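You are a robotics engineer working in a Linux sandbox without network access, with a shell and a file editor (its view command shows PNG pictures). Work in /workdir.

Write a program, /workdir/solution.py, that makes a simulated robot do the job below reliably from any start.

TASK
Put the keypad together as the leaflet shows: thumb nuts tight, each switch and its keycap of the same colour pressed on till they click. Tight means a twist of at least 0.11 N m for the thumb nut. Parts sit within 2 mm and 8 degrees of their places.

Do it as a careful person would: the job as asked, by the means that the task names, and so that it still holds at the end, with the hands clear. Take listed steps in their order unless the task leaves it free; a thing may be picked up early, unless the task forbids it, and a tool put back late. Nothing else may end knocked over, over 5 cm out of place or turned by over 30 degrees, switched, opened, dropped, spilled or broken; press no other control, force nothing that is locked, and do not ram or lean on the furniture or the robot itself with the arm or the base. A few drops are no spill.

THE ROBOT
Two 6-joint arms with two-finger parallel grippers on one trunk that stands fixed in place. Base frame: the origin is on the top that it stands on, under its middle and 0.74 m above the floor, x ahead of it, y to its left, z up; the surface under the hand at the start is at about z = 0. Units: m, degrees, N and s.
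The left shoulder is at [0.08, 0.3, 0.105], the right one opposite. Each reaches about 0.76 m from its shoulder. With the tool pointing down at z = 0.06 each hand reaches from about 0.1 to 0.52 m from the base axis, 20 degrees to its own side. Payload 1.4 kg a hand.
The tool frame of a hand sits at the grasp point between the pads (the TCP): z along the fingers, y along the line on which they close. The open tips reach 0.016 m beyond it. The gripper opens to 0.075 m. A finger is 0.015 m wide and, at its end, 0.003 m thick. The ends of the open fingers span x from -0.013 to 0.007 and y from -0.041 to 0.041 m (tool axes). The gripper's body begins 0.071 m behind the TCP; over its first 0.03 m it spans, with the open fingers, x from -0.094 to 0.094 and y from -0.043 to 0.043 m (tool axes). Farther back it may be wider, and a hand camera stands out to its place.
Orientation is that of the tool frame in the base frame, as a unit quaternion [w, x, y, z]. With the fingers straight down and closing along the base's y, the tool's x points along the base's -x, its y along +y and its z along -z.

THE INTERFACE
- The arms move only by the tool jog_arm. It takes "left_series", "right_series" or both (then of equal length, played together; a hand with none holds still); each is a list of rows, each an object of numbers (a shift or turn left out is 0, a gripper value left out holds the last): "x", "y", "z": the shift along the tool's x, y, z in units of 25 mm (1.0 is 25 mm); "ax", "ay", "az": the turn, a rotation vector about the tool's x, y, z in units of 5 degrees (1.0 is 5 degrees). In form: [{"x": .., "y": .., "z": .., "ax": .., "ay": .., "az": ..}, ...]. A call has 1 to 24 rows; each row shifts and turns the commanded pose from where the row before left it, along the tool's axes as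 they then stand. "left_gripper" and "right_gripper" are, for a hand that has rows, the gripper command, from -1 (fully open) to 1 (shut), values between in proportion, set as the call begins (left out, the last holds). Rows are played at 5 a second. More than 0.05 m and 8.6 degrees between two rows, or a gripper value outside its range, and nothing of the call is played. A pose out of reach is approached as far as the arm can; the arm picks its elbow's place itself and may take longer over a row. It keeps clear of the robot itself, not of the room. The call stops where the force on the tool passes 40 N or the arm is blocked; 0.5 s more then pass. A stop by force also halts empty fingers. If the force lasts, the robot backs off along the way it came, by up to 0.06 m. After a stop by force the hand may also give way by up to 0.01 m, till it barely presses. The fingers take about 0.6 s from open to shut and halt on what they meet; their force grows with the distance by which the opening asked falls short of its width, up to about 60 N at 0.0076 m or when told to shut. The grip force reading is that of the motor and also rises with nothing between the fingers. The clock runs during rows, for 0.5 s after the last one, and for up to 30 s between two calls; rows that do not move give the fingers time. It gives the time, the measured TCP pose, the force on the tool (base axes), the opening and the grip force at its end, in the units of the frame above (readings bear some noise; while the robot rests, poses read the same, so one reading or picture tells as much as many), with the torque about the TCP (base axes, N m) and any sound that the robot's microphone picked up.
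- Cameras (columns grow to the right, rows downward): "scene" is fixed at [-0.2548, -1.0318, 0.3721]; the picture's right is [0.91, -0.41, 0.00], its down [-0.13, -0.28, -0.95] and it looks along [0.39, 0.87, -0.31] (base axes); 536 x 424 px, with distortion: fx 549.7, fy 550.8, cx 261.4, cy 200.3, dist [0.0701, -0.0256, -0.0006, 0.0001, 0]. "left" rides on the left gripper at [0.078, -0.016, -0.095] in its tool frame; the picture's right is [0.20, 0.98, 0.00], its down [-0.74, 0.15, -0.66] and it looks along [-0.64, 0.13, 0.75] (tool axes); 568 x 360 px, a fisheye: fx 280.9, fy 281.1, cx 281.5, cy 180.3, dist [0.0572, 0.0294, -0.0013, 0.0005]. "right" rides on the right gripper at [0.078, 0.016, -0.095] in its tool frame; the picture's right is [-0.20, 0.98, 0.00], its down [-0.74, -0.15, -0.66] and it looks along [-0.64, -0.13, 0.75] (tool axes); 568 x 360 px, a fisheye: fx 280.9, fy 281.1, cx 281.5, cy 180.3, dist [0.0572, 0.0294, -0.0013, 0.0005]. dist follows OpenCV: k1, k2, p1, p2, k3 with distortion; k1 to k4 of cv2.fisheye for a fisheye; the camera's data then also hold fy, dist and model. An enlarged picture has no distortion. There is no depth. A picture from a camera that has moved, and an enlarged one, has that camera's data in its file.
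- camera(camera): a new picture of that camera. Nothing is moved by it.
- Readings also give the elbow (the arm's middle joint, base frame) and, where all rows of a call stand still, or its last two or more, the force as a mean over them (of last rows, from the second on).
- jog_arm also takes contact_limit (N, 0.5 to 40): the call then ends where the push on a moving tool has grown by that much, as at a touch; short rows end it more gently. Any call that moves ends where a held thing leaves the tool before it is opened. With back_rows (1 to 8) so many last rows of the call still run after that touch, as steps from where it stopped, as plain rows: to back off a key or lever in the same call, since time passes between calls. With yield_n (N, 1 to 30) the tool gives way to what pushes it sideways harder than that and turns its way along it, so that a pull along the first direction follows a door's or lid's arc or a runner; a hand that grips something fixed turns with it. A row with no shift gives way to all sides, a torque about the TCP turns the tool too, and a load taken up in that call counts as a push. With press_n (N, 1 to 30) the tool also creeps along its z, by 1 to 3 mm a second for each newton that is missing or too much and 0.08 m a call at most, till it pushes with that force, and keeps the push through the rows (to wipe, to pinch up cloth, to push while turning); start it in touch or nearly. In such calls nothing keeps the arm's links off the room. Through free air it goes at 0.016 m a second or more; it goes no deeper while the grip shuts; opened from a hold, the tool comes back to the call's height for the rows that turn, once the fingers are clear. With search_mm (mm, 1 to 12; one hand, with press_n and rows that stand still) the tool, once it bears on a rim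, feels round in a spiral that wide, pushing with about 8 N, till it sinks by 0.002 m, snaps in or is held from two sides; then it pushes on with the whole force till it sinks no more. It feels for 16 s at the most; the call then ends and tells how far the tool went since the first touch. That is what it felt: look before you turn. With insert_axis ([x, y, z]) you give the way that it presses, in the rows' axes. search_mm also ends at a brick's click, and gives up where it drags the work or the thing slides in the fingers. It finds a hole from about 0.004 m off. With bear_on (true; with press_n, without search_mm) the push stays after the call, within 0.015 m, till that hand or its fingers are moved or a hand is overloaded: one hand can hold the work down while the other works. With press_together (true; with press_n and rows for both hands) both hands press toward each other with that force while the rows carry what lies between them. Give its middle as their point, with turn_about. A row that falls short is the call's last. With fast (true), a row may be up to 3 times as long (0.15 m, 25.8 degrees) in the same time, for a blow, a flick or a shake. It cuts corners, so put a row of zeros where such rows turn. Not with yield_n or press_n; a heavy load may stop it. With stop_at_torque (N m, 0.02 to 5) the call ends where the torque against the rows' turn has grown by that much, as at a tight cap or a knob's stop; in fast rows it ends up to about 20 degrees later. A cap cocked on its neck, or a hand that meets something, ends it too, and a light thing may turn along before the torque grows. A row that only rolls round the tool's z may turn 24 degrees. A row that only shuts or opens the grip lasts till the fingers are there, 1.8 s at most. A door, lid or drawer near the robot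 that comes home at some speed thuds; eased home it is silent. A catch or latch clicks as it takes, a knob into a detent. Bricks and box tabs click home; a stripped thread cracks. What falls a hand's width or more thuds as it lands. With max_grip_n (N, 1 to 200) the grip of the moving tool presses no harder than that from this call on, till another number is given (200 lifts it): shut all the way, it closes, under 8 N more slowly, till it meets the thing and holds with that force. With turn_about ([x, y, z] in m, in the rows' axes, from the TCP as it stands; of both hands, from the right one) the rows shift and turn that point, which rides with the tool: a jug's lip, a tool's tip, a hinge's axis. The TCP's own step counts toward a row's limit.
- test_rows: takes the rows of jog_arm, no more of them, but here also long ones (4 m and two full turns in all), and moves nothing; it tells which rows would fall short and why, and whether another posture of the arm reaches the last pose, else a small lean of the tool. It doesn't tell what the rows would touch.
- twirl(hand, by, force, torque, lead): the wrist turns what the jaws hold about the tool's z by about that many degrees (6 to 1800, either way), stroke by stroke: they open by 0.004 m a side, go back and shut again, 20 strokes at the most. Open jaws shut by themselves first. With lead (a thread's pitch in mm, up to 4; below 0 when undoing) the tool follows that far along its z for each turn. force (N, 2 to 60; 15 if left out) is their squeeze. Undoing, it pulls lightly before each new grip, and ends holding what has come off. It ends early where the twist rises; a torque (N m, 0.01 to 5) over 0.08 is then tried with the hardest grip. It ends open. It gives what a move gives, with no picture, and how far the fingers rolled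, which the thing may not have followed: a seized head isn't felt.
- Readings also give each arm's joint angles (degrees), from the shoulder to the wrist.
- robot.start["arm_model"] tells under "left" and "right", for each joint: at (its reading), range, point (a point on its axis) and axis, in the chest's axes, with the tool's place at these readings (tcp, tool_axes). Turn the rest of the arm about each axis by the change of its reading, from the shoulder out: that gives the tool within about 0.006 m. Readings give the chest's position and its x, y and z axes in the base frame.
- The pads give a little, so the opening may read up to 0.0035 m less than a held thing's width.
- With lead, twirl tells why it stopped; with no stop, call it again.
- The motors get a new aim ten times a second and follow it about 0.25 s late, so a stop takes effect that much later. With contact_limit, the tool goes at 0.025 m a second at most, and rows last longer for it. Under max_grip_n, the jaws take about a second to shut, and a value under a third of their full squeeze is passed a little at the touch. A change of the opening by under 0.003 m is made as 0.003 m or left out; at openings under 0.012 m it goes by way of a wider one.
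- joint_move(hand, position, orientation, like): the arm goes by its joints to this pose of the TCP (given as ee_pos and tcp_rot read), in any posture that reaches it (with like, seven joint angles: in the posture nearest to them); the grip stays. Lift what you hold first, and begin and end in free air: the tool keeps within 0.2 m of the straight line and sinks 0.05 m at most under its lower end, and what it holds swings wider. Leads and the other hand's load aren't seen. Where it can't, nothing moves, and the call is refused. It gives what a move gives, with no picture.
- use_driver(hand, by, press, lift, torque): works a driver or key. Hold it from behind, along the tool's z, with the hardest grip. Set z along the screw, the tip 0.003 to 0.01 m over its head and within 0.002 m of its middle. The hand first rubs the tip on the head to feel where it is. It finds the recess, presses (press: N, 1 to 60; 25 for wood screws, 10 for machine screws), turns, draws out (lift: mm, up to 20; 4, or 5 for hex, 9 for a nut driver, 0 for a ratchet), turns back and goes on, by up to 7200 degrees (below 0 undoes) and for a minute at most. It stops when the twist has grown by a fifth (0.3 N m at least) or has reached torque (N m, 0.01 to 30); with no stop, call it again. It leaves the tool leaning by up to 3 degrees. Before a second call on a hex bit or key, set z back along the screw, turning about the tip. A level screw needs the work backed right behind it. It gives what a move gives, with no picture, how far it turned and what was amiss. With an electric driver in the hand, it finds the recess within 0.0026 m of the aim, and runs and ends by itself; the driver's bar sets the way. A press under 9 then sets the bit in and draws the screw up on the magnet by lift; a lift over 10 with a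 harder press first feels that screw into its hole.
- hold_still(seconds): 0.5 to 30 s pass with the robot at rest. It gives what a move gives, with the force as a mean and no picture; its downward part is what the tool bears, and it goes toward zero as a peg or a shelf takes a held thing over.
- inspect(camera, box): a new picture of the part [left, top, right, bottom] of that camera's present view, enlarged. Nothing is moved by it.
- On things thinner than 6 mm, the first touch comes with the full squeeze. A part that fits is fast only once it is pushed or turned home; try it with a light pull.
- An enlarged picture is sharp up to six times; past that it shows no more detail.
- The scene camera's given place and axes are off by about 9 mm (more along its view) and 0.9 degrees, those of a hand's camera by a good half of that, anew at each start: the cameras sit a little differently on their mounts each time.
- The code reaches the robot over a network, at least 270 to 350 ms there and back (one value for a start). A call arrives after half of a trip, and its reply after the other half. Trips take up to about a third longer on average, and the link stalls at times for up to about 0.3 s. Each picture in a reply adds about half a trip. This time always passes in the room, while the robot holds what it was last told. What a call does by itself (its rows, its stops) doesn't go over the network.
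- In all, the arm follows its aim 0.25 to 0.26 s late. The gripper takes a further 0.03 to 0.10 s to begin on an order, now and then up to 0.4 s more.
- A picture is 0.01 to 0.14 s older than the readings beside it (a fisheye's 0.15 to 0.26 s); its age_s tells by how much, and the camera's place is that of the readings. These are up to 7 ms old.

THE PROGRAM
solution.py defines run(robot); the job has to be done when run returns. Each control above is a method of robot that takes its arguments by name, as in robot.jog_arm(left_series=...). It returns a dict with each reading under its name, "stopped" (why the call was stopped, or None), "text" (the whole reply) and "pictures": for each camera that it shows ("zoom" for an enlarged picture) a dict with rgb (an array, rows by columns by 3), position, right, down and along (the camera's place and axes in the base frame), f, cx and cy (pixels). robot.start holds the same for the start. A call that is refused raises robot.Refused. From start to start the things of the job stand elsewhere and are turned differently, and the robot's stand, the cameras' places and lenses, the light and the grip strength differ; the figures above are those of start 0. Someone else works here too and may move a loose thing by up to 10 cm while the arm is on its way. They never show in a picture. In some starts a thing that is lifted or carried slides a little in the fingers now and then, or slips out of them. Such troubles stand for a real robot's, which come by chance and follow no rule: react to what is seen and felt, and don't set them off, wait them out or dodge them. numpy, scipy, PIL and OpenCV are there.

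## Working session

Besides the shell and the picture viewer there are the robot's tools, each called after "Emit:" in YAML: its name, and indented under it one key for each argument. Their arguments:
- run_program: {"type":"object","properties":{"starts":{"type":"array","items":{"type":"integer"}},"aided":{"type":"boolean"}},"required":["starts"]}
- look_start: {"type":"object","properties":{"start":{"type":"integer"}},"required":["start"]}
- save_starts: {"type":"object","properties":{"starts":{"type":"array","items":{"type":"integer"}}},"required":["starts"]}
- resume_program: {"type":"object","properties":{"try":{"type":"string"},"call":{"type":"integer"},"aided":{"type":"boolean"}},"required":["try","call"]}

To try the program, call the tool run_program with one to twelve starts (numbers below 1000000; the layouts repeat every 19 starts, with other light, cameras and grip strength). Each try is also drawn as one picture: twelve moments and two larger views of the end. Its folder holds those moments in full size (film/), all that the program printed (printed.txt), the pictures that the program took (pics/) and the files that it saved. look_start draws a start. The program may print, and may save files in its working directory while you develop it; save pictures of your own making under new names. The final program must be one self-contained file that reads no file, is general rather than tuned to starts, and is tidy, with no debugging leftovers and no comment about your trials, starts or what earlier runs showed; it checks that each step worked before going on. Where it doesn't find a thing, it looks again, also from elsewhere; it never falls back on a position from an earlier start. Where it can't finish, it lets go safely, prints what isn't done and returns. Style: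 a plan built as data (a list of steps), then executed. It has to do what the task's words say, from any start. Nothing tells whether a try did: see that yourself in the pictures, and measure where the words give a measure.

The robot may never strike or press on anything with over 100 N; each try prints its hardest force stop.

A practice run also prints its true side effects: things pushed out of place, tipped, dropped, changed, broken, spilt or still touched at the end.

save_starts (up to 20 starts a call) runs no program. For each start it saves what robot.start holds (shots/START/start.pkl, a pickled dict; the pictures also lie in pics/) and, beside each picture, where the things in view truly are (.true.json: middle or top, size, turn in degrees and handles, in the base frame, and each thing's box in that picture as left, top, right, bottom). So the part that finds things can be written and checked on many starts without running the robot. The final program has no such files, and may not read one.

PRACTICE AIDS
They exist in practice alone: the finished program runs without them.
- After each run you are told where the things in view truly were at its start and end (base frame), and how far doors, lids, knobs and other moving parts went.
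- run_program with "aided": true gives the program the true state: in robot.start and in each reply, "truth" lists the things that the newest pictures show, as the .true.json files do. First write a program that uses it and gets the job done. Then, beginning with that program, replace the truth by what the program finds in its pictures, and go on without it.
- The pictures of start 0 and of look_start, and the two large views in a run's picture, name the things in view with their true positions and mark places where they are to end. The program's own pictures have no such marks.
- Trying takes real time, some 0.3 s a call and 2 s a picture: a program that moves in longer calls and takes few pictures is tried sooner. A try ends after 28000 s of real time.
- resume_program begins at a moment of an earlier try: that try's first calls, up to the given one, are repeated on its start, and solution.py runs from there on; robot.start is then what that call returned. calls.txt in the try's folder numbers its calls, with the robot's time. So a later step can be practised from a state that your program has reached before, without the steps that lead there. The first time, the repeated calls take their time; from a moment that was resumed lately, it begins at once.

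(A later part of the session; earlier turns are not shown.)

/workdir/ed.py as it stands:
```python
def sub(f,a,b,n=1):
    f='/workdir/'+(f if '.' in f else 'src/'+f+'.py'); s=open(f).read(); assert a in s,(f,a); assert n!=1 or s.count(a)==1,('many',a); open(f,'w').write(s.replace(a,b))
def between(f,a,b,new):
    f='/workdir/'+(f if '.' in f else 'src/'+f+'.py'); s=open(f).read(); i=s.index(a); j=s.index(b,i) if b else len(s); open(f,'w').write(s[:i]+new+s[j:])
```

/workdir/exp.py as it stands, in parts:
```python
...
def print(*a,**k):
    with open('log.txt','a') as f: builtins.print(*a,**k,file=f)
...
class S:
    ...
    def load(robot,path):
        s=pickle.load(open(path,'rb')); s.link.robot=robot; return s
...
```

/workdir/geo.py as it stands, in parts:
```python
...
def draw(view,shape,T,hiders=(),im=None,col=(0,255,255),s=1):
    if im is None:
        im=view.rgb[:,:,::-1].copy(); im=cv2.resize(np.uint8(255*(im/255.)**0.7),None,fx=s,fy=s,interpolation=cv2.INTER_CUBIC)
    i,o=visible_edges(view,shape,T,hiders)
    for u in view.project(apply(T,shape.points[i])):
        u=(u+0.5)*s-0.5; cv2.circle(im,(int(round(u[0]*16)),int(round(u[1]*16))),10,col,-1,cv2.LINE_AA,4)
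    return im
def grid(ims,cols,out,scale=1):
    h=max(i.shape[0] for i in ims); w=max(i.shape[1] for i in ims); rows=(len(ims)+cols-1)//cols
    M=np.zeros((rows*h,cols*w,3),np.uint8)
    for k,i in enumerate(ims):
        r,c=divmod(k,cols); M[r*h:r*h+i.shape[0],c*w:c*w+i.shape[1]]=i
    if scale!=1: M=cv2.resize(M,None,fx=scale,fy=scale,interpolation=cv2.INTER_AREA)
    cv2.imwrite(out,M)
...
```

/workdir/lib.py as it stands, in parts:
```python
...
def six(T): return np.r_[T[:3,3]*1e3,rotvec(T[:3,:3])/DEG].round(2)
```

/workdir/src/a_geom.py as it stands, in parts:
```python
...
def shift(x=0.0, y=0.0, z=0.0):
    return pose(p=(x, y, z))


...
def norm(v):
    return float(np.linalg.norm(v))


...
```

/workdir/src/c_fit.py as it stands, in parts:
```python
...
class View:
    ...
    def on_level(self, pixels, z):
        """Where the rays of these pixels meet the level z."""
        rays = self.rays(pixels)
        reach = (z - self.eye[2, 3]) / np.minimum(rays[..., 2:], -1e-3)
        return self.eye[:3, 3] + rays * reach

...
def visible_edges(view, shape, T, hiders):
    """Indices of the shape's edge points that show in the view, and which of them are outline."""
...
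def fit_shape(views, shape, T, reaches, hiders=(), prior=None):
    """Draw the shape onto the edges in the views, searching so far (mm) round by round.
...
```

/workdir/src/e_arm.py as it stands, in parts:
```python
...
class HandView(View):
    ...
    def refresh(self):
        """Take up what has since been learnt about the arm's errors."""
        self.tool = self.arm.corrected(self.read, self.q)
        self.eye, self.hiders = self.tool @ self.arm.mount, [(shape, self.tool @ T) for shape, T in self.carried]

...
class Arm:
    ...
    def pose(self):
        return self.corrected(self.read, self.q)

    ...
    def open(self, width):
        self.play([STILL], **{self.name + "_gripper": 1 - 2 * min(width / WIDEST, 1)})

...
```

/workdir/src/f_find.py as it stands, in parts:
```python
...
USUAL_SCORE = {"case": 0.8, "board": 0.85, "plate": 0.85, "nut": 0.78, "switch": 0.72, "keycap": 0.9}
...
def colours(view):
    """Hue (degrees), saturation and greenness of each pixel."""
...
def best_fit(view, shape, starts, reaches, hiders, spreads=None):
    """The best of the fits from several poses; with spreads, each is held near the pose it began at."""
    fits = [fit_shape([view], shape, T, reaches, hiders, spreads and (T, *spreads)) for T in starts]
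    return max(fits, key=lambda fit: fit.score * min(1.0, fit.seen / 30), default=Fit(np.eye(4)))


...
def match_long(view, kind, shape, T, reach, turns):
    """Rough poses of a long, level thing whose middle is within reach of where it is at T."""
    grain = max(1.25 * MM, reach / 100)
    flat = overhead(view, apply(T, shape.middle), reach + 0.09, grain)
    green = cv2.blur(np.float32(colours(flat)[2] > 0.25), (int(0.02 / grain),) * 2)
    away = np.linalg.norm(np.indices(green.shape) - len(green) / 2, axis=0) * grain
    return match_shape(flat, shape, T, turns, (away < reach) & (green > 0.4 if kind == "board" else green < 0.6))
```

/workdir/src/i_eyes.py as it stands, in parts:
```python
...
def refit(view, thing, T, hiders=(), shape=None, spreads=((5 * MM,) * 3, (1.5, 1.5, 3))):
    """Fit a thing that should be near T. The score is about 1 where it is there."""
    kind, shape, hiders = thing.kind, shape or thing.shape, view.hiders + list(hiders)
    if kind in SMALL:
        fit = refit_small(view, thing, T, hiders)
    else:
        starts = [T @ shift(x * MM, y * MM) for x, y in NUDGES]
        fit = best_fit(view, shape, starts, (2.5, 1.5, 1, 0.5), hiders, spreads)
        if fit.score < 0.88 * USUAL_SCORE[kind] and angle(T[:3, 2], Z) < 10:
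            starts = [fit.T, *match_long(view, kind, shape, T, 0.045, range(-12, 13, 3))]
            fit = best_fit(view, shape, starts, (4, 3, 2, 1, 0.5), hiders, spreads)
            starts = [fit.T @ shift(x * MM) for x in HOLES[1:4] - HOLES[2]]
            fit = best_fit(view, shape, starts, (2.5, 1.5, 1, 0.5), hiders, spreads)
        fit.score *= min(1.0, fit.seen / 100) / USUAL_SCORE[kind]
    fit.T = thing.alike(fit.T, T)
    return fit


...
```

View /workdir/runs/043_start9/dbg/0134_case.jpg

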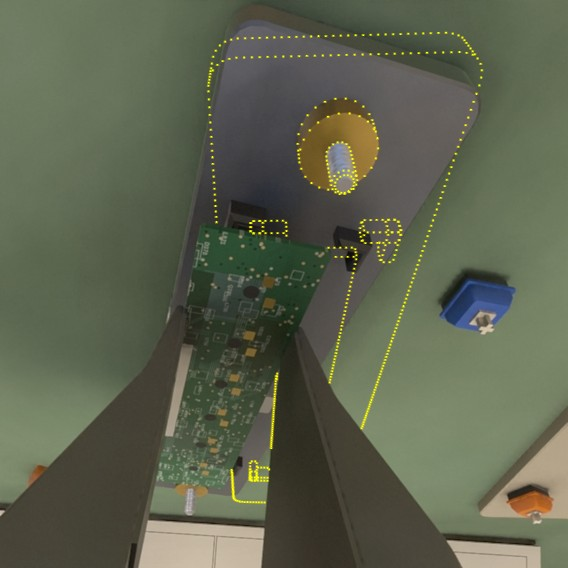

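```bash
cd /workdir && sed -n 1,92p runs/043_start9/log.txt | grep -n "case" | cut -c1-400; cat k1.py; cat runs/043_start9/printed.txt | tail -5; grep -n "def match_long" -A42 src/f_find.py; grep -n "def best_fit" -A25 src/c_fit.py
```

```text
1:=== STEP 0 stand the case call 0 t 0 real 0
8:12 search([case board plate brass nut])
88:    110 note(case . 0.78) -> None <368 -88 -0 h-9 t0> 
90:110 case_move([lay the board lay the plate tighten the brass nut tighten the brass nut]) -> None  
91:[('case', '<368 -88 -0 h-9 t0>'), ('board', '<445 156 14 h-82 t3>'), ('plate', '<449 -322 14 h-89 t0>'), ('brass nut', '<246 -5 3 h170 t4>'), ('brass nut', '<192 -383 3 h-27 t0>'), ('red switch', '<601 173 3 h-99 t1>'), ('orange switch', '<458 69 3 h-117 t1>'), ('yellow switch', '<227 289 3 h168 t1>'), ('green switch', '<183 -138 3 h85 t1>'), ('blue switch', '<327 -15 3 h-7 t0>'), ('purple swit
from tracing import *
import lib
fs=sys.argv[1:]; ims=[]; ms=[]
for f in fs:
    v,(kind,col,T,hid,sh)=pickle.load(open(f,'rb')); v.cues={}; v.smoothed={}; v.colours=None
    th=Thing(kind,col); fit=lib_refit(v,th,T,hid,sh) if 0 else __import__('tracing')._refit(v,th,T,hid,sh)
    print(f[-28:],'%.2f'%fit.score,six(inv(T)@fit.T).round(1),'raw %.2f'%fit_shape([v],th.shape,fit.T,(0.4,),v.hiders+hid).score,'hue %.0f'%hue_of(v,kind,fit.T))
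    im=draw(v,th.shape,fit.T,v.hiders+hid); m=np.uint8(np.dstack([v.cues['tint']*255]*3)) if 'tint' in v.cues else im*0
    u=v.project(apply(T,th.shape.middle)); h=int(0.022*v.scale(T[:3,3])) if kind in SMALL else 284
    ims.append(cv2.resize(crop(im,u,h),(300,300))); ms.append(cv2.resize(crop(m,u,h),(300,300)))
grid(ims+ms,len(ims),'v/a.png')
lay the board: the case isn't where it was
lay the board: the case isn't where it was
lay the board: the case isn't where it was
lay the board: the case isn't where it was
undone 16
176:def match_long(view, kind, shape, T, reach, turns):
177-    """Rough poses of a long, level thing whose middle is within reach of where it is at T."""
178-    grain = max(1.25 * MM, reach / 100)
179-    flat = overhead(view, apply(T, shape.middle), reach + 0.09, grain)
180-    green = cv2.blur(np.float32(colours(flat)[2] > 0.25), (int(0.02 / grain),) * 2)
181-    away = np.linalg.norm(np.indices(green.shape) - len(green) / 2, axis=0) * grain
182-    return match_shape(flat, shape, T, turns, (away < reach) & (green > 0.4 if kind == "board" else green < 0.6))
```

View /workdir/runs/043_start9/film.png

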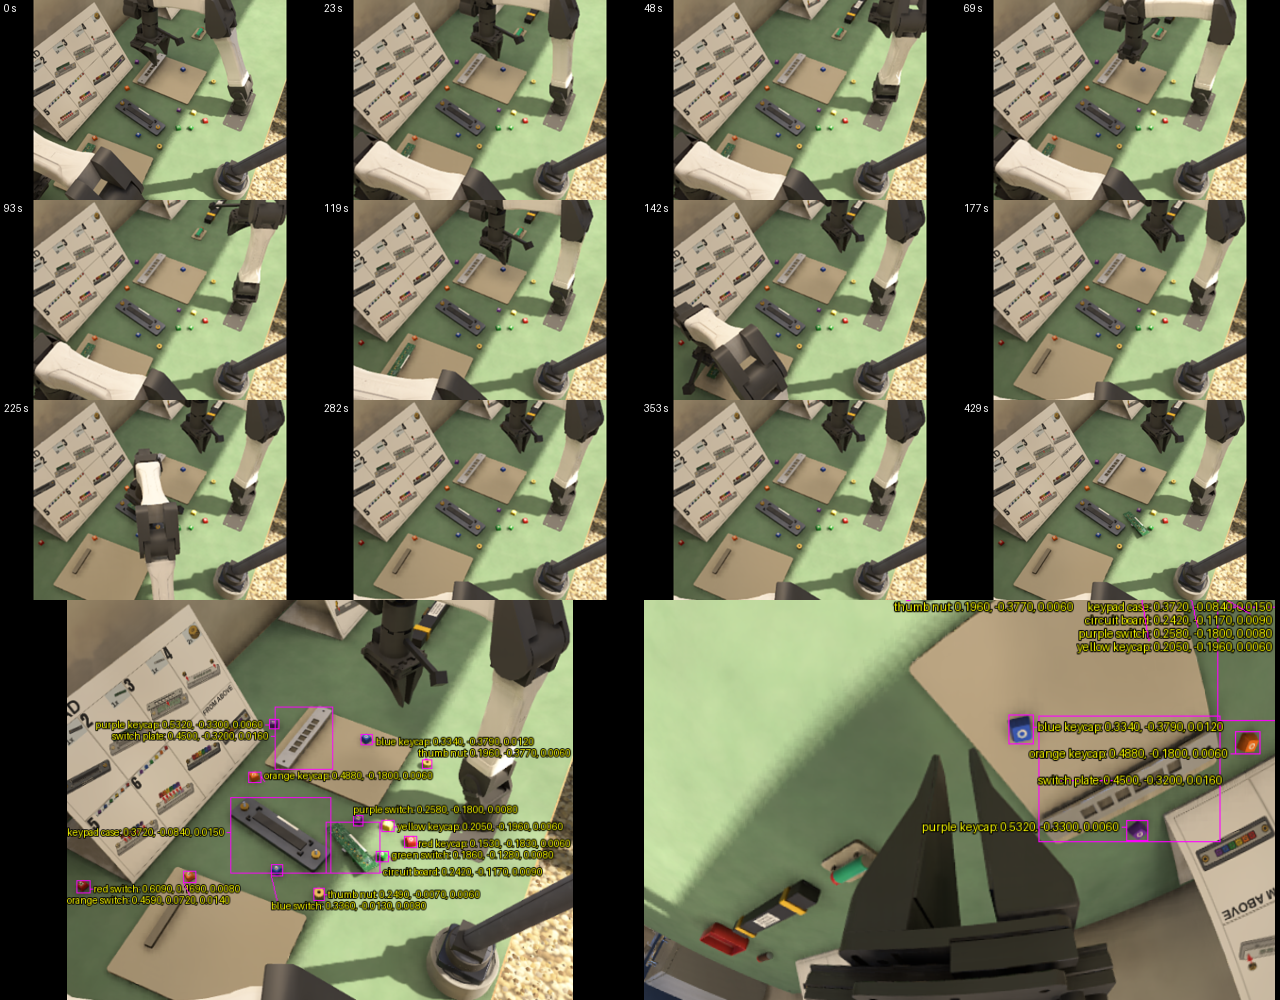

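```bash
cd /workdir && grep -n "best_fit" src/*.py | head -3; sed -n '/^def best_fit/,/^def /p' src/f_find.py src/c_fit.py | head -40; sed -n '/^def match_shape/,/^def /p' src/f_find.py src/c_fit.py | head -60; cat > k2.py <<'E'
from tracing import *
v,(kind,col,T,hid,sh)=pickle.load(open(sys.argv[1],'rb')); v.cues={}; v.smoothed={}; v.colours=None
im=draw(v,sh,T,v.hiders+hid); ims=[im]
for S in match_long(v,kind,sh,T,0.045,range(-12,13,3))[:8]:
    f=fit_shape([v],sh,S,(4,3,2,1,0.5),v.hiders+hid)
    print(six(inv(T)@S).round(1),six(inv(T)@f.T).round(1),'%.2f'%(f.score/USUAL_SCORE[kind]),f.seen)
best=None
for x in range(-15,16,5):
  for y in range(-15,16,5):
    f=fit_shape([v],sh,T@shift(x*MM,y*MM),(2.5,1.5,1,.5),v.hiders+hid)
    if best is None or f.score>best.score: best=f
print('grid',six(inv(T)@best.T).round(1),best.score/USUAL_SCORE[kind])
ims.append(draw(v,sh,best.T,v.hiders+hid))
grid(ims,2,'v/a.png')
E
python k2.py runs/043_start9/dbg/0134_case.pkl; sed -n 8,90p runs/043_start9/log.txt | grep -v "rec hue\|travel\|open" | cut -c1-110
```

```text
src/f_find.py:164:def best_fit(view, shape, starts, reaches, hiders, spreads=None):
src/i_eyes.py:27:    fits = [best_fit(view, shape, starts, (2.5, 1.5, 0.8, 0.4), hiders)]
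src/i_eyes.py:33:        fits.append(best_fit(view, shape, starts, (1.5, 0.8, 0.4), hiders, ((1.5 * MM,) * 3, (1, 1, 2))))
def best_fit(view, shape, starts, reaches, hiders, spreads=None):
    """The best of the fits from several poses; with spreads, each is held near the pose it began at."""
    fits = [fit_shape([view], shape, T, reaches, hiders, spreads and (T, *spreads)) for T in starts]
    return max(fits, key=lambda fit: fit.score * min(1.0, fit.seen / 30), default=Fit(np.eye(4)))


def beats_chance(view, shape, fit):
def match_shape(flat, shape, T, turns, allowed, count=4):
    """The likeliest poses of a level shape in an overhead view, with its middle on an allowed pixel."""
    index, _ = visible_edges(flat, shape, T, ())
    P, centre = apply(T, shape.points[index]), apply(T, shape.middle)
    middle = flat.project(centre)
    places = (flat.project(P) - middle) @ (1, 1j)
    across = (flat.project(P + 1e-4 * shape.tangents[index] @ T[:3, :3].T) - middle) @ (1, 1j) - places
    across = -across ** 2 / np.abs(across) ** 2 * shape.weight[index] / shape.weight[index].sum()
    field_ = edge_field(flat, 1.2)
    spectrum = cv2.dft(field_)
    size = len(field_)
    found = []
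    for degrees, scale in itertools.product(turns, (0.88, 0.94, 1.0, 1.06, 1.13)):
        spin = np.exp(-1j * degrees * DEG)
        spots = places * spin * scale
        template = np.zeros((size, size), np.complex64)
        np.add.at(template, (np.rint(spots.imag).astype(int) % size, np.rint(spots.real).astype(int) % size),
                  across * spin ** 2)
        product = cv2.mulSpectrums(spectrum, cv2.dft(template.view(np.float32).reshape(size, size, 2)), 0,
                                   conjB=True)
        scores = cv2.idft(product, flags=cv2.DFT_SCALE)[..., 0] * allowed
        for _ in range(2):
            _, score, _, pixel = cv2.minMaxLoc(scores)
            cv2.circle(scores, pixel, 4, 0, -1)
            level = flat.eye[2, 3] - (flat.eye[2, 3] - centre[2]) / scale
            found.append((score, pose(p=flat.on_level(pixel, level)) @ turn(Z, degrees) @ pose(p=-centre) @ T))
    best = []
    for score, T in sorted(found, key=lambda item: -item[0]):
        pixel = flat.project(apply(T, shape.middle))
        if all(norm(pixel - other) > 4 or gap(T, B)[1] > 20 for _, B, other in best):
            best.append((score, T, pixel))
            if len(best) == count:
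                break
    return [T for score, T, _ in best if score > 0]
[ 2.3 28.9  0.1  0.  -0.  12. ] [ 1.4 32.1  0.7  1.2  0.2 13.9] 0.53 361.0643431878055
[-0.5 28.1  5.9  0.  -0.  12. ] [ 2.2 32.   5.3  2.2 -2.6 13.7] 0.53 360.07172788994006
[ -2.8  -8.6  11.7  -0.    0.  -12. ] [  3.   -3.9   3.8   1.9  -1.9 -10.3] 0.41 476.05154510175004
[ -0.5  -8.9   5.7  -0.    0.  -12. ] [  2.5  -3.8   0.6   1.2   0.2 -10.2] 0.38 512.411468515925
grid [ 3.9 10.2 -0.3  0.4  0.6 -0.7] 0.6843510836934267
12 search([case board plate brass nut])
  16 scan(R)
    20 note(orange keycap . 1.06) -> None <482 -183 4 h-28 t3> 
    22 note(blue keycap . 0.96) -> None <344 -389 4 h-109 t3> 
    23 note(blue switch . 1.00) -> None <322 -40 4 h-5 t4> 
    24 note(purple keycap . 1.05) -> None <543 -329 4 h-67 t4> 
    = (13, array([-1.,  0.,  0.]))
  30 scan(L)
    32 note(red switch . 1.02) -> None <577 180 3 h-100 t2> 
    33 note(brass nut . 0.79) -> None <235 10 3 h168 t3> 
    34 note(yellow switch . 0.99) -> None <222 295 3 h167 t3> 
    = (10, array([-1., -0., -0.]))
  40 scan(R)
    42 note(orange keycap . 0.83) -> None <473 -190 3 h-30 t1> 
    45 note(brass nut . 0.92) -> None <192 -384 3 h-27 t0> 
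    46 note(green keycap . 0.76) -> None <369 -656 17 h7 t42> 
    47 note(purple switch . 0.96) -> None <251 -190 3 h6 t2> 
    = (7, array([ 1.3, -2.8,  2.1]))
  52 scan(L)
    54 note(board . 0.73) -> None <444 135 3 h-84 t2> 
    55 note(orange keycap . 1.03) -> None <485 -207 4 h-121 t4> 
    57 note(orange switch . 1.14) -> None <449 65 4 h-117 t4> 
    = (5, array([-1.6, -3.3,  1.4]))
  62 scan(R)
    64 note(plate . 0.82) -> None <451 -321 14 h-89 t0> 
    65 note(red keycap . 0.99) -> None <153 -193 3 h39 t0> 
    66 note(yellow keycap . 0.85) -> None <205 -205 3 h91 t1> 
    68 note(green switch . 0.96) -> None <184 -138 3 h85 t1> 
    = (1, array([ 1.4, -3.2,  1.5]))
  73 scan(L)
    = (1, array([-1.2, -3. ,  2.5]))
  79 scan(R)
    = (1, array([ 1.4, -3.2,  1.5]))
  83 scan(R)
    = (1, array([ 1.4, -3.2,  1.5]))
  89 scan(L)
    = (1, array([-1.2, -3. ,  2.5]))
  95 scan(R)
    = (1, array([ 1.4, -3.2,  1.5]))
  101 scan(L)
    103 refit board 0.87 n643 d [-3.7  1.  22.3 -1.7 -0.8  0.9]
    103 note(board . 0.87 True) -> None <445 155 14 h-81 t2> 
    = (1, array([-2.5, -1.5,  1.5]))
  108 scan(R)
    110 note(case . 0.78) -> None <368 -88 -0 h-9 t0> 
    = (0, array([ 1.4, -3. ,  1.7]))
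110 case_move([lay the board lay the plate tighten the brass nut tighten the brass nut]) -> None  
```

View /workdir/v/a.png

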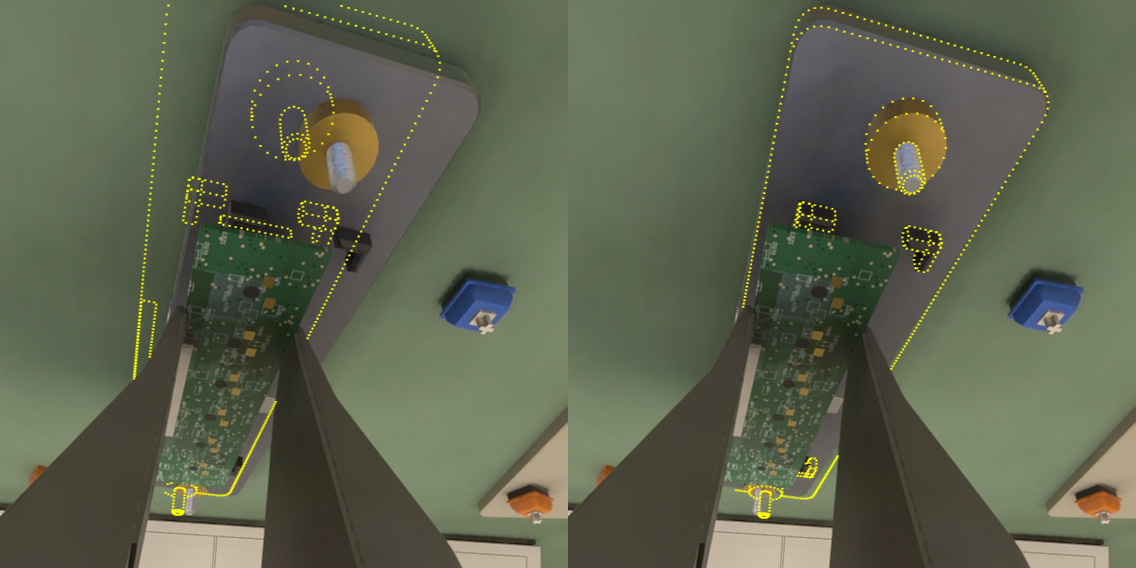

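```bash
cd /workdir && cat src/c_fit.py | sed -n 1,200p; sed -n 1,60p src/f_find.py
```

```text
# ---------------------------------------------------------------- pictures and pose fitting

class View:
    """A picture with its lens and the camera's pose (eye) in the base frame."""

    def __init__(self, picture, eye):
        self.rgb = np.ascontiguousarray(picture["rgb"]) if "rgb" in picture else None
        self.eye = eye
        self.f = np.array([picture["f"], picture.get("fy", picture["f"])])
        self.c = np.array([picture["cx"], picture["cy"]])
        self.lens = picture.get("model") if "dist" in picture else None
        self.dist = np.asarray(picture.get("dist", ()), float)
        self.cues, self.smoothed, self.colours = {}, {}, None

    @property
    def size(self):
        return np.array(self.rgb.shape[1::-1])

    def project(self, points):
        """Pixels of points of the base frame."""
        P = apply(inv(self.eye), points)
        if self.lens == "fisheye":
            r = np.hypot(P[..., 0], P[..., 1]) + 1e-12
            a = np.arctan2(r, P[..., 2])
            bent = a * np.polyval(np.r_[self.dist[::-1], 1], np.minimum(a, 1.5) ** 2)
            return P[..., :2] * (bent / r)[..., None] * self.f + self.c
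        flat = P[..., :2] / np.maximum(P[..., 2:], 1e-3)
        if self.lens:
            r2 = np.minimum((flat ** 2).sum(-1, keepdims=True), 1.0)
            flat = flat * (1 + self.dist[0] * r2 + self.dist[1] * r2 ** 2)
        return flat * self.f + self.c

    def rays(self, pixels):
        """Directions, in the base frame, in which these pixels look."""
        flat = ((np.asarray(pixels, float) - self.c) / self.f).reshape(-1, 1, 2)
        if self.lens:
            lens = cv2.fisheye if self.lens == "fisheye" else cv2
            flat = lens.undistortPoints(flat, np.eye(3), self.dist)
        rays = unit(np.c_[flat.reshape(-1, 2), np.ones(len(flat))]) @ self.eye[:3, :3].T
        return rays.reshape(np.shape(pixels)[:-1] + (3,))

    def on_level(self, pixels, z):
        """Where the rays of these pixels meet the level z."""
        rays = self.rays(pixels)
        reach = (z - self.eye[2, 3]) / np.minimum(rays[..., 2:], -1e-3)
        return self.eye[:3, 3] + rays * reach

    def inside(self, pixels, margin=0):
        return np.all((pixels >= margin) & (pixels <= self.size - 1 - margin), axis=-1)

    def scale(self, point):
        """Pixels per metre at a point."""
        return self.f[0] / max(apply(inv(self.eye), point)[2], 0.01)

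    def channels(self, blur):
        """Brightness, two colour differences and the cue pictures, smoothed."""
        key = blur, tuple(map(id, self.cues.values()))
        if key not in self.smoothed:
            r, g, b = self.rgb.astype(np.float32).transpose(2, 0, 1)
            layers = [(r + g + b) / 3, 0.8 * (r - g), 0.7 * ((r + g) / 2 - b), *self.cues.values()]
            self.smoothed[key] = [cv2.GaussianBlur(np.float32(a), (0, 0), blur) for a in layers]
        return self.smoothed[key]


@dataclass
class Fit:
    """A fitted pose, the share of its visible edges that were found, and its uncertainty."""
    T: np.ndarray
    score: float = 0.0
    seen: float = 0.0
    cov: np.ndarray = field(default_factory=lambda: np.eye(6))


def score_of(fit):
    return fit.score


def visible_edges(view, shape, T, hiders):
    """Indices of the shape's edge points that show in the view, and which of them are outline."""
    eye = apply(inv(T), view.eye[:3, 3])
    toward = unit(eye - shape.points)
    f1, f2 = (toward * shape.n1).sum(1), (toward * shape.n2).sum(1)
    outline = (f1 > 0) != (f2 > 0)
    shown = outline | (~shape.smooth & (f1 > 0.05) & (f2 > 0.05))
    shown &= np.abs((toward * shape.tangents).sum(1)) < 0.97
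    index = np.flatnonzero(shown & view.inside(view.project(apply(T, shape.points)), 4))
    index = index[~shape.hides(eye, shape.points[index])]
    for other, where in hiders:
        back = inv(where)
        index = index[~other.hides(apply(back, view.eye[:3, 3]), apply(back @ T, shape.points[index]))]
    return index, outline[index] | shape.painted[index]


def edge_profiles(view, shape, T, index, outline, reach, use_cues):
    """Edge strength across each edge point: its pixel, the normal, the offsets and the strengths."""
    P = apply(T, shape.points[index])
    pixel = view.project(P)
    along = unit(view.project(P + 1e-4 * shape.tangents[index] @ T[:3, :3].T) - pixel)
    across = along[:, ::-1] * (1, -1)
    outward = view.project(P + 1e-4 * shape.out[index] @ T[:3, :3].T) - pixel
    across *= np.where((across * outward).sum(1) < 0, -1, 1)[:, None]
    stride = 1.0 if reach <= 12 else 2.0 if reach <= 30 else 3.0
    offsets = np.arange(-np.ceil(reach / stride) - 2, np.ceil(reach / stride) + 3) * stride
    grid = pixel[:, None] + offsets[None, :, None] * across[:, None]
    grids = [np.float32(grid + k * 1.5 * stride * along[:, None]) for k in (-1, 0, 1)]
    layers = view.channels(0.8 * stride)[:None if use_cues else 3]
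    values = np.array([sum(cv2.remap(a, g, None, cv2.INTER_LINEAR, borderMode=cv2.BORDER_REPLICATE)
                           for g in grids) / 3 for a in layers])
    drop = values[:, :, :-2] - values[:, :, 2:]
    level = values[0].mean(1, keepdims=True) + 25
    strength = np.sqrt((drop[:3] ** 2).sum(0)) / level
    cue = np.where(outline, shape.cue[index], "")
    for name, sign in (("light", 1), ("dark", -1)):
        strength[cue == name] *= sign * drop[0][cue == name] > 0
    for name, fall in zip(view.cues if use_cues else (), drop[3:]):
        strength[cue == name] = 0.6 * fall[cue == name].clip(0)
    return pixel, across, offsets[1:-1], strength


def edge_peaks(offsets, strength):
    """Local maxima of the profiles: their places to a fraction of a pixel and their weights."""
    left, middle, right = strength[:, :-2], strength[:, 1:-1], strength[:, 2:]
    peak = (middle >= left) & (middle > right) & (middle > 0.02)
    fraction = 0.5 * (left - right) / np.minimum(left - 2 * middle + right, -1e-9)
    place = offsets[1:-1] + (offsets[1] - offsets[0]) * fraction.clip(-0.5, 0.5)
    return place, np.where(peak, middle ** 2 / (middle ** 2 + 0.06 ** 2), 0)


def fit_shape(views, shape, T, reaches, hiders=(), prior=None):
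    """Draw the shape onto the edges in the views, searching so far (mm) round by round.

    prior is (pose, spreads of x, y, z in m, spreads of the turns about them in degrees).
    """
    T0, spread_p, spread_r = prior or (T, (0.03,) * 3, (30,) * 3)
    stiffness = np.diag(1 / np.r_[spread_p, np.multiply(spread_r, DEG)] ** 2)
    result, seen_at = Fit(T), None
    for reach_mm in reaches:
        if seen_at is None or np.abs(apply(T - seen_at, shape.corners)).max() > np.ptp(shape.corners) / 50:
            seen_at, edges = T, [visible_edges(view, shape, T, hiders) for view in views]
        found = []
        for view, (index, outline) in zip(views, edges):
            if len(index):
                scale = view.scale(apply(T, shape.points[index].mean(0)))
                reach = float(np.clip(reach_mm * MM * scale, 2.5, 75))
                pixel, across, *profiles = edge_profiles(view, shape, T, index, outline, reach, reach > 5)
                found.append((view, index, reach, pixel, across, *edge_peaks(*profiles)))
        if not found:
            return Fit(T)
        for sharpness in (0.6, 0.45, 0.33, 0.25):
            centre = apply(T, shape.middle)
            H, hits, total = stiffness.copy(), 0.0, 0.0
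            g = stiffness @ np.r_[apply(T0, shape.middle) - centre, rotvec(T0[:3, :3] @ T[:3, :3].T)]
            for view, index, reach, pixel, across, place, merit in found:
                P = apply(T, shape.points[index])
                miss = place - ((view.project(P) - pixel) * across).sum(1)[:, None]
                width = max(reach * sharpness, 0.8)
                best = np.arange(len(P)), (merit * np.exp(-0.5 * (miss / (1.5 * width)) ** 2)).argmax(1)
                miss, weight = miss[best], shape.weight[index]
                pull = weight * merit[best] / (1 + (miss / width) ** 2) ** 2 / max(width, 1.5) ** 2
                C = apply(inv(view.eye), P)
                grad = across * view.f / C[:, 2:]
                grad = np.c_[grad, -(grad * C[:, :2]).sum(1) / C[:, 2]] @ view.eye[:3, :3].T
                J = np.c_[grad, np.cross(P - centre, grad)]
                H += J.T @ (J * pull[:, None])
                g += J.T @ (pull * miss)
                hits += weight @ (merit[best] * np.exp(-0.5 * (miss / 1.5) ** 2))
                total += weight.sum()
            step = np.linalg.solve(H, g)
            T = pose(p=centre + step[:3]) @ pose(rot(step[3:])) @ pose(p=-centre) @ T
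        result = Fit(T, hits / total, total, np.linalg.inv(H))
    return result


def cover(view, placed, margin=0):
    """Which pixels the given shapes, each with its pose, cover."""
    mask = np.zeros(view.size[::-1], np.uint8)
    for shape, T in placed:
        for solid in shape.solids:
            corners = apply(T, solid[2])
            points = np.vstack([corners, ((corners[:, None] + corners) / 2).reshape(-1, 3)]) if view.lens else corners
            cv2.fillConvexPoly(mask, cv2.convexHull(np.int32(view.project(points).clip(-3000, 3000))), 1)
    return cv2.dilate(mask, np.ones((2 * margin + 1,) * 2, np.uint8)) > 0


def overhead(view, centre, half, grain):
    """The view's picture as if its camera looked straight down, at grain metres a pixel."""
    height, count = view.eye[2, 3] - centre[2], int(2 * half / grain)
    corner = (view.eye[:2, 3] - centre[:2]) * (1, -1) / grain + (count - 1) / 2
    flat = View({"f": height / grain, "cx": corner[0], "cy": corner[1]},
                pose(np.diag([1.0, -1, -1]), view.eye[:3, 3]))
    points = flat.on_level(np.stack(np.meshgrid(np.arange(count), np.arange(count)), -1), centre[2])
    pixels = view.project(points)
    blur = 0.4 * grain * view.scale(centre)
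    source = cv2.GaussianBlur(view.rgb, (0, 0), blur) if blur > 0.6 else view.rgb
    flat.rgb = cv2.remap(source, np.float32(pixels), None, cv2.INTER_LINEAR, borderMode=cv2.BORDER_REPLICATE)
    clear = np.uint8(~cover(view, view.hiders, 3))
    flat.valid = (cv2.remap(clear, np.float32(pixels), None, cv2.INTER_NEAREST) > 0) & view.inside(pixels, 3)
    return flat


# ---------------------------------------------------------------- finding things in pictures

HUES = {"red": 2, "orange": 23, "yellow": 47, "green": 133, "blue": 225, "purple": 277, "brass": 39}
USUAL_SCORE = {"case": 0.8, "board": 0.85, "plate": 0.85, "nut": 0.78, "switch": 0.72, "keycap": 0.9}
HUE_BANDS = ((-25, 13), (13, 70), (100, 175), (195, 252), (252, 335))


def colours(view):
    """Hue (degrees), saturation and greenness of each pixel."""
    if view.colours is None:
        rgb = cv2.GaussianBlur(view.rgb, (0, 0), 0.6 if view.lens else 1.2).astype(np.float32) + 3
        hue, saturation, _ = cv2.cvtColor(rgb / 258, cv2.COLOR_RGB2HSV).transpose(2, 0, 1)
        view.colours = wrap(hue - 150) + 150, saturation, np.log(rgb[..., 1] ** 2 / rgb[..., 0] / rgb[..., 2])
    return view.colours


def tinted(view, low, high):
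    """Which pixels have a strong colour within these hues."""
    hue, saturation, _ = colours(view)
    return (hue > low) & (hue <= high) & (saturation > np.where((hue > 15) & (hue < 70), 0.5, 0.42))


def set_tint(view, hue):
    """Mark the pixels of this hue that are more strongly coloured than the table and the trays."""
    hues, saturation, _ = colours(view)
    low, high = (hue - 19, hue + 19) if hue < 70 else (85, 175) if hue < 185 else HUE_BANDS[3 + (hue > 252)]
    near = (hues > low) & (hues <= high)
    border = np.abs(np.indices(near.shape).T / near.shape - 0.5).T.max(0) > 0.33
    ground = saturation[border & near & (saturation < 0.46)]
    least = np.percentile(ground, 70) + 0.12 if len(ground) > 0.06 * border.sum() else 0
    view.cues["tint"] = np.float32(near & (saturation > np.clip(least, 0.25 if hue > 252 else 0.33, 0.52)))


def blobs(view):
    """Coloured patches as large as a small part would be: their hues and outlines."""
    found = []
    for band in HUE_BANDS:
        mask = tinted(view, *band) & ~cover(view, view.hiders)
        mask = cv2.morphologyEx(np.uint8(mask), cv2.MORPH_CLOSE, np.ones((3, 3), np.uint8))
        for outline in cv2.findContours(mask, cv2.RETR_EXTERNAL, cv2.CHAIN_APPROX_SIMPLE)[0]:
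            if len(outline) < 4:
                continue
            outline = cv2.convexHull(outline)[:, 0]
            centre, sides, _ = cv2.minAreaRect(outline)
            place = view.on_level(np.array(centre), 0.009)
            distance = norm(place - view.eye[:3, 3])
            scale = view.f[0] / distance * MM
            if view.inside(outline, 6).all() and distance < 0.6 and 9 < max(sides) / scale < 36 and min(sides) / scale > 4.5:
                patch = cv2.fillConvexPoly(np.zeros_like(mask), outline, 1) & mask
                found.append((float(np.median(colours(view)[0][patch > 0])), outline))
    return found


def coloured_area(view, kind, T):
    """Which pixels the coloured body of a small part would fill."""
    mask = np.zeros(view.size[::-1], np.uint8)
    solids = SHAPES[kind].solids
    for _, _, corners, cue in solids[::1 if apply(inv(T), view.eye[:3, 3])[2] > 5 * MM else -1]:
```

```bash
cd /workdir && cat > k2.py <<'E'
from tracing import *
import time
v,(kind,col,T,hid,sh)=pickle.load(open(sys.argv[1],'rb')); v.cues={}; v.smoothed={}; v.colours=None
H=v.hiders+hid
sp=((3 * MM, 3 * MM, 1.5 * MM), (0.4, 0.4, 1))
for name,re,spr in (('a',(2.5,1.5,1,.5),None),('b',(5,3,2,1,.5),None),('c',(5,3,2,1,.5),sp),('d',(5,3,2,1,.5),((5*MM,)*3,(1.5,1.5,3))),('e',(10,7,5,3,2,1,.5),sp)):
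  t=time.time(); out=[]
  for x in range(-16,17,8):
    for y in range(-16,17,8):
      S=T@shift(x*MM,y*MM)
      f=fit_shape([v],sh,S,re,H,spr and (S,*spr)); out.append((f.score/USUAL_SCORE[kind],x,y,f))
  out.sort(key=lambda o:-o[0])
  print(name,'%.1fs'%(time.time()-t),[('%.2f'%o[0],o[1],o[2]) for o in out[:6]],six(inv(T)@out[0][3].T).round(1))
best=out[0][3]
im=draw(v,sh,best.T,H); cv2.imwrite('v/a.png',cv2.resize(im,None,fx=1.6,fy=1.6))
E
python k2.py runs/043_start9/dbg/0134_case.pkl
```

```text
a 0.4s [('0.44', 0, 8), ('0.35', -16, 8), ('0.31', 8, 8), ('0.28', 16, 8), ('0.26', -8, 8), ('0.25', 16, 0)] [ 0.6  8.6 -0.   3.9  0.3 -1.1]
b 0.5s [('0.56', 0, 8), ('0.48', 8, 8), ('0.37', -16, 8), ('0.34', 8, 16), ('0.30', 16, 8), ('0.26', 16, 0)] [ 1.4  8.7 -0.3  3.1  0.5 -1.5]
c 0.4s [('0.52', 0, 8), ('0.45', 8, 8), ('0.35', -16, 8), ('0.32', 8, 16), ('0.32', 16, 8), ('0.26', -8, 8)] [ 3.1  8.4 -2.5  0.2 -0.4 -1.5]
d 0.5s [('0.57', 0, 8), ('0.44', 8, 8), ('0.40', -16, 8), ('0.34', 8, 16), ('0.34', 16, 8), ('0.28', -8, 8)] [ 1.2  8.6 -0.1  2.8  0.6 -1.5]
e 0.7s [('0.90', 8, 8), ('0.87', 0, 8), ('0.69', 8, 16), ('0.67', 0, 16), ('0.44', -8, 8), ('0.36', -16, 8)] [ 3.5  8.5 -0.6  0.1  1.  -1.7]
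```

View /workdir/v/a.png

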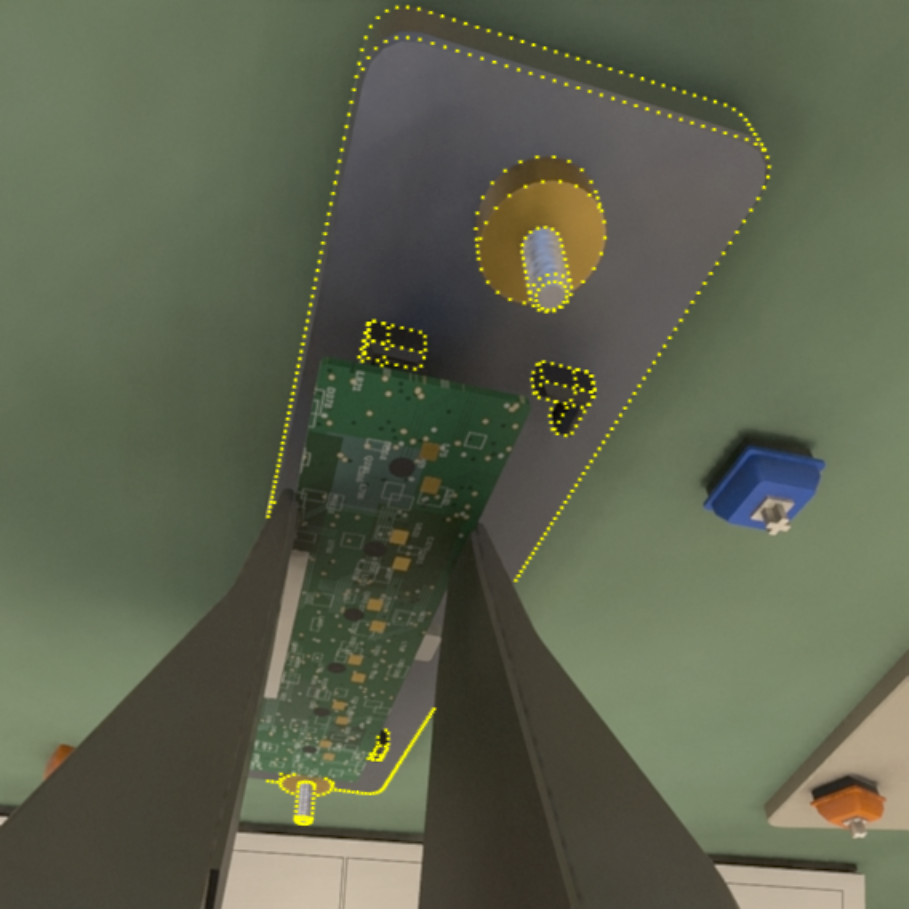

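```bash
cd /workdir && python - <<'E'
from ed import *
sub('src/f_find.py',"""    green = cv2.blur(np.float32(colours(flat)[2] > 0.25), (int(0.02 / grain),) * 2)
""","""    green = cv2.blur(np.float32(np.where(flat.valid, colours(flat)[2] > 0.25, 0.5)), (int(0.02 / grain),) * 2)
""")
sub('src/i_eyes.py',"""            starts = [fit.T, *match_long(view, kind, shape, T, 0.045, range(-12, 13, 3))]
""","""            starts = [T @ shift(x * MM, y * MM) for x in (-8, 0, 8) for y in range(-15, 16, 6)]
            starts = [fit.T, best_fit(view, shape, starts, (9, 7, 5, 3, 2, 1, 0.5), hiders, spreads).T,
                      *match_long(view, kind, shape, T, 0.045, range(-12, 13, 3))]
""")
E
python k1.py runs/043_start9/dbg/01*_case.pkl
cat > k3.py <<'E'
from tracing import *
job,n=pickle.load(open(sys.argv[1],'rb'))
th=job.things[int(sys.argv[2])]; kind=th.kind; shape=th.shape; ims=[]
for view in job.hands.room.views:
    view.refresh(); view.smoothed={}
    ahead = pose(p=view.on_level(view.size / 2, 0.0 if kind=='case' else STAND))
    st=match_long(view, kind, shape, ahead, 0.26, range(0, 180, 5))
    index,_=visible_edges(view,shape,th.T,view.hiders)
    fit = best_fit(view, shape, st, (6, 4, 2.5), view.hiders, ((0.03,) * 3, (5, 5, 10)))
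    f2=best_fit(view, shape, [th.T], (6, 4, 2.5), view.hiders, ((0.03,) * 3, (5, 5, 10)))
    print(view.arm.name,'vis %.0f'%shape.weight[index].sum(),'d %.2f'%norm(view.eye[:3,3]-th.middle),'ahead %.2f'%norm(ahead[:3,3]-th.middle),'best %.2f n%.0f off %.0f'%(fit.score,fit.seen,norm(fit.T[:3,3]-th.T[:3,3])/MM),'true %.2f'%f2.score,[round(norm(S[:3,3]-th.T[:3,3])/MM) for S in st])
    if shape.weight[index].sum()>250: ims.append(draw(view,shape,fit.T,view.hiders))
grid(ims,3,'v/a.png')
E
python k3.py runs/043_start9/step1.pkl 0
```

```text
043_start9/dbg/0134_case.pkl 0.89 [ 3.4  8.6 -0.5  0.3  1.1 -1.7] raw 0.71 hue inf
043_start9/dbg/0158_case.pkl 0.87 [ 7.4 10.4 -1.3  0.2  0.8 -1.2] raw 0.69 hue inf
043_start9/dbg/0182_case.pkl 0.87 [ 5.4  9.6 -1.2  0.2  1.  -0.9] raw 0.70 hue inf
left vis 0 d 0.42 ahead 0.43 best 0.31 n930 off 230 true 0.00 [232, 253, 235, 262]
right vis 479 d 0.29 ahead 0.26 best 0.52 n559 off 45 true 0.85 [262, 249, 44, 243]
right vis 714 d 0.33 ahead 0.25 best 0.65 n710 off 6 true 0.83 [5, 47, 37, 41]
left vis 31 d 0.52 ahead 0.25 best 0.35 n669 off 261 true 0.78 [305, 336, 267, 328]
right vis 801 d 0.61 ahead 0.46 best 0.33 n807 off 221 true 0.69 [239, 215, 226, 247]
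left vis 716 d 0.41 ahead 0.33 best 0.35 n850 off 245 true 0.85 [244, 244, 318, 200]
right vis 142 d 0.38 ahead 0.08 best 0.44 n776 off 249 true 0.85 [245, 258, 230, 227]
left vis 0 d 0.45 ahead 0.60 best 0.20 n807 off 578 true 0.00 [651, 490, 567, 548]
right vis 0 d 0.49 ahead 0.60 best 0.22 n710 off 570 true 0.00 [567, 570, 555, 579]
right vis 0 d 0.52 ahead 0.58 best 0.25 n722 off 561 true 0.00 [576, 559, 551, 348]
left vis 914 d 0.40 ahead 0.17 best 0.46 n918 off 19 true 0.28 [360, 46, 32, 59]
right vis 436 d 0.42 ahead 0.21 best 0.45 n607 off 281 true 0.74 [322, 251, 330, 280]
left vis 0 d 0.49 ahead 0.53 best 0.31 n927 off 313 true 0.00 [650, 647, 313, 624]
right vis 927 d 0.33 ahead 0.15 best 0.61 n926 off 5 true 0.79 [34, 17, 10, 33]
```

```bash
cd /workdir && sed -n 16,24p runs/043_start9/calls.txt | cut -c1-150; sed -n 40,44p runs/043_start9/calls.txt | cut -c1-150; ls runs/043_start9/pics | head -30 | tr '\n' ' '; sed -n '/^def beats_chance/,/^def /p' src/f_find.py; sed -n 260,334p src/e_arm.py
```

```text
16 14.5 s jog_arm
17 14.8 s camera
18 15.7 s inspect
19 16.8 s inspect
20 17.9 s inspect
21 19.1 s inspect
22 20.0 s inspect
23 20.6 s inspect
24 21.1 s inspect
40 40.8 s jog_arm
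41 41.1 s camera
42 42.8 s inspect
43 43.7 s inspect
44 44.7 s inspect
000_left.json 000_left.png 000_right.json 000_right.png 000_scene.json 000_scene.png 005_zoom.json 005_zoom.png 006_zoom.json 006_zoom.png 012_zoom.json 012_zoom.png 013_zoom.json 013_zoom.png 019_right.json 019_right.png 020_zoom.json 020_zoom.png 021_zoom.json 021_zoom.png 022_zoom.json 022_zoom.png 024_zoom.json 024_zoom.png 025_zoom.json 025_zoom.png 026_zoom.json 026_zoom.png 027_zoom.json 027_zoom.png def beats_chance(view, shape, fit):
    """Whether a fit finds clearly more edges than the shape does anywhere, as it would on a speckled ground."""
    beside = fit.T @ shift(4 * MM, 2.5 * MM) @ turn(Z, 6)
    return fit.score > 0.25 + fit_shape([view], shape, beside, (0.3,), view.hiders, (beside, (1e-6,) * 3, (1e-3,) * 3)).score


def match_long(view, kind, shape, T, reach, turns):

    def look(self, points=None, margin=0.0):
        """A picture: the whole view, or the part of it that shows these points with a margin (m)."""
        if points is None:
            return HandView(self.link.call("camera", camera=self.name)["pictures"][self.name], self)
        camera, points = self.camera(), np.atleast_2d(points)
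        pixels = camera.project(points).clip(0, camera.size)
        half = np.ptp(pixels, axis=0).max() / 2 + margin * camera.scale(points.mean(0))
        half = int(np.clip(half, 47, camera.size[1] // 2))
        middle = ((pixels.min(0) + pixels.max(0)) / 2).clip(half, camera.size - half).astype(int)
        box = [*(middle - half).tolist(), *(middle + half).tolist()]
        return HandView(self.link.call("inspect", camera=self.name, box=box)["pictures"]["zoom"], self)

    def find_mount(self):
        """Find where the camera truly sits, from the outlines of the fingers."""
        self.open(0.07)
        views = [self.look(apply(self.pose, (0, y, 0.006)), 0.024) for y in (-0.035, 0.035)]
        for view in views:
            view.eye = self.stated_mount
        shape, prior = jaws(round(self.opening / MM, 1)), (np.eye(4), (0.008,) * 3, (0.4,) * 3)
        best = Fit(np.eye(4))
        for offset in sorted(itertools.product(range(-12, 13, 3), range(-12, 13, 3), range(-24, 25, 8)), key=norm):
            start = pose(p=self.stated_mount[:3, :3] @ offset * MM)
            best = max(best, fit_shape(views, shape, start, (5, 3, 1.5, 0.8, 0.4), prior=prior), key=score_of)
            if best.score > 0.7:
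                break
        if best.score > 0.6:
            self.mount, self.mount_known = inv(best.T) @ self.stated_mount, True


class Calibration:
    """Learns both arms' errors from things that are seen more than once, lie level or at a known height."""

    def __init__(self, arms):
        self.arms, self.sightings, self.places = arms, [], {}

    def add(self, view, fit, middle, key, height=None):
        """A fit of the thing known as key, with its middle in its own frame; with a height, it lies level there."""
        to_tool = inv(view.tool)
        point, R = apply(fit.T, middle), to_tool[:3, :3]
        self.places.setdefault(key, point)
        ray = (point - view.eye[:3, 3]) * (0.1 * norm(point - view.eye[:3, 3]) if height is None else 0.004)
        spread = R @ (4 * fit.cov[:3, :3] + np.eye(3) * (0.8 * MM) ** 2 + np.outer(ray, ray)) @ R.T
        tilt = np.inf if height is None else np.sqrt(2 * np.trace(fit.cov[3:5, 3:5]) + (0.3 * DEG) ** 2)
        self.sightings.append((view.arm, view.read, view.arm.leverage(view.q), key, apply(to_tool, point),
                               R @ fit.T[:3, 2], np.linalg.inv(np.linalg.cholesky(spread)), tilt,
                               None if height is None else height + middle[2]))
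        for _ in range(2):
            self._adjust()

    def _adjust(self):
        count = len(ERROR_MEAN)
        spot = {key: 2 * count + 3 * k for k, key in enumerate(self.places)}
        H = np.diag(np.r_[np.tile(ERROR_SPREAD ** -2, 2), np.ones(3 * len(spot))])
        g = np.zeros(len(H))
        g[:2 * count] = np.concatenate([(ERROR_MEAN - arm.errors) / ERROR_SPREAD ** 2 for arm in self.arms])
        for arm, read, leverage, key, point, up, whiten, tilt, height in self.sightings:
            error = leverage @ arm.errors
            R = rot(error[3:]) @ read[:3, :3]
            lever, up, whiten = R @ point, R @ up, whiten @ R.T
            place, moves = read[:3, 3] + error[:3] + lever, leverage[:3] + np.cross(leverage[3:].T, lever).T
            J, miss = np.zeros((6, count + 3)), np.zeros(6)
            J[:3], miss[:3] = whiten @ np.c_[moves, -np.eye(3)], whiten @ (self.places[key] - place)
            J[3:5, :count], miss[3:5] = np.cross(leverage[3:].T, up).T[:2] / tilt, -up[:2] / tilt
            if height is not None:
                J[5, :count], miss[5] = moves[2] / MM, (height - place[2]) / MM
            trust = 1 / (1 + np.repeat([norm(miss[:3]), norm(miss[3:5]), miss[5]], (3, 2, 1)) ** 2 / 9)
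            index = np.r_[self.arms.index(arm) * count + np.arange(count), spot[key] + np.arange(3)]
            H[np.ix_(index, index)] += J.T @ (J * trust[:, None])
            g[index] += J.T @ (trust * miss)
        step = np.linalg.solve(H, g)
        for k, arm in enumerate(self.arms):
            arm.errors += step[k * count:(k + 1) * count]
        for key, first in spot.items():
            self.places[key] = self.places[key] + step[first:first + 3]
```

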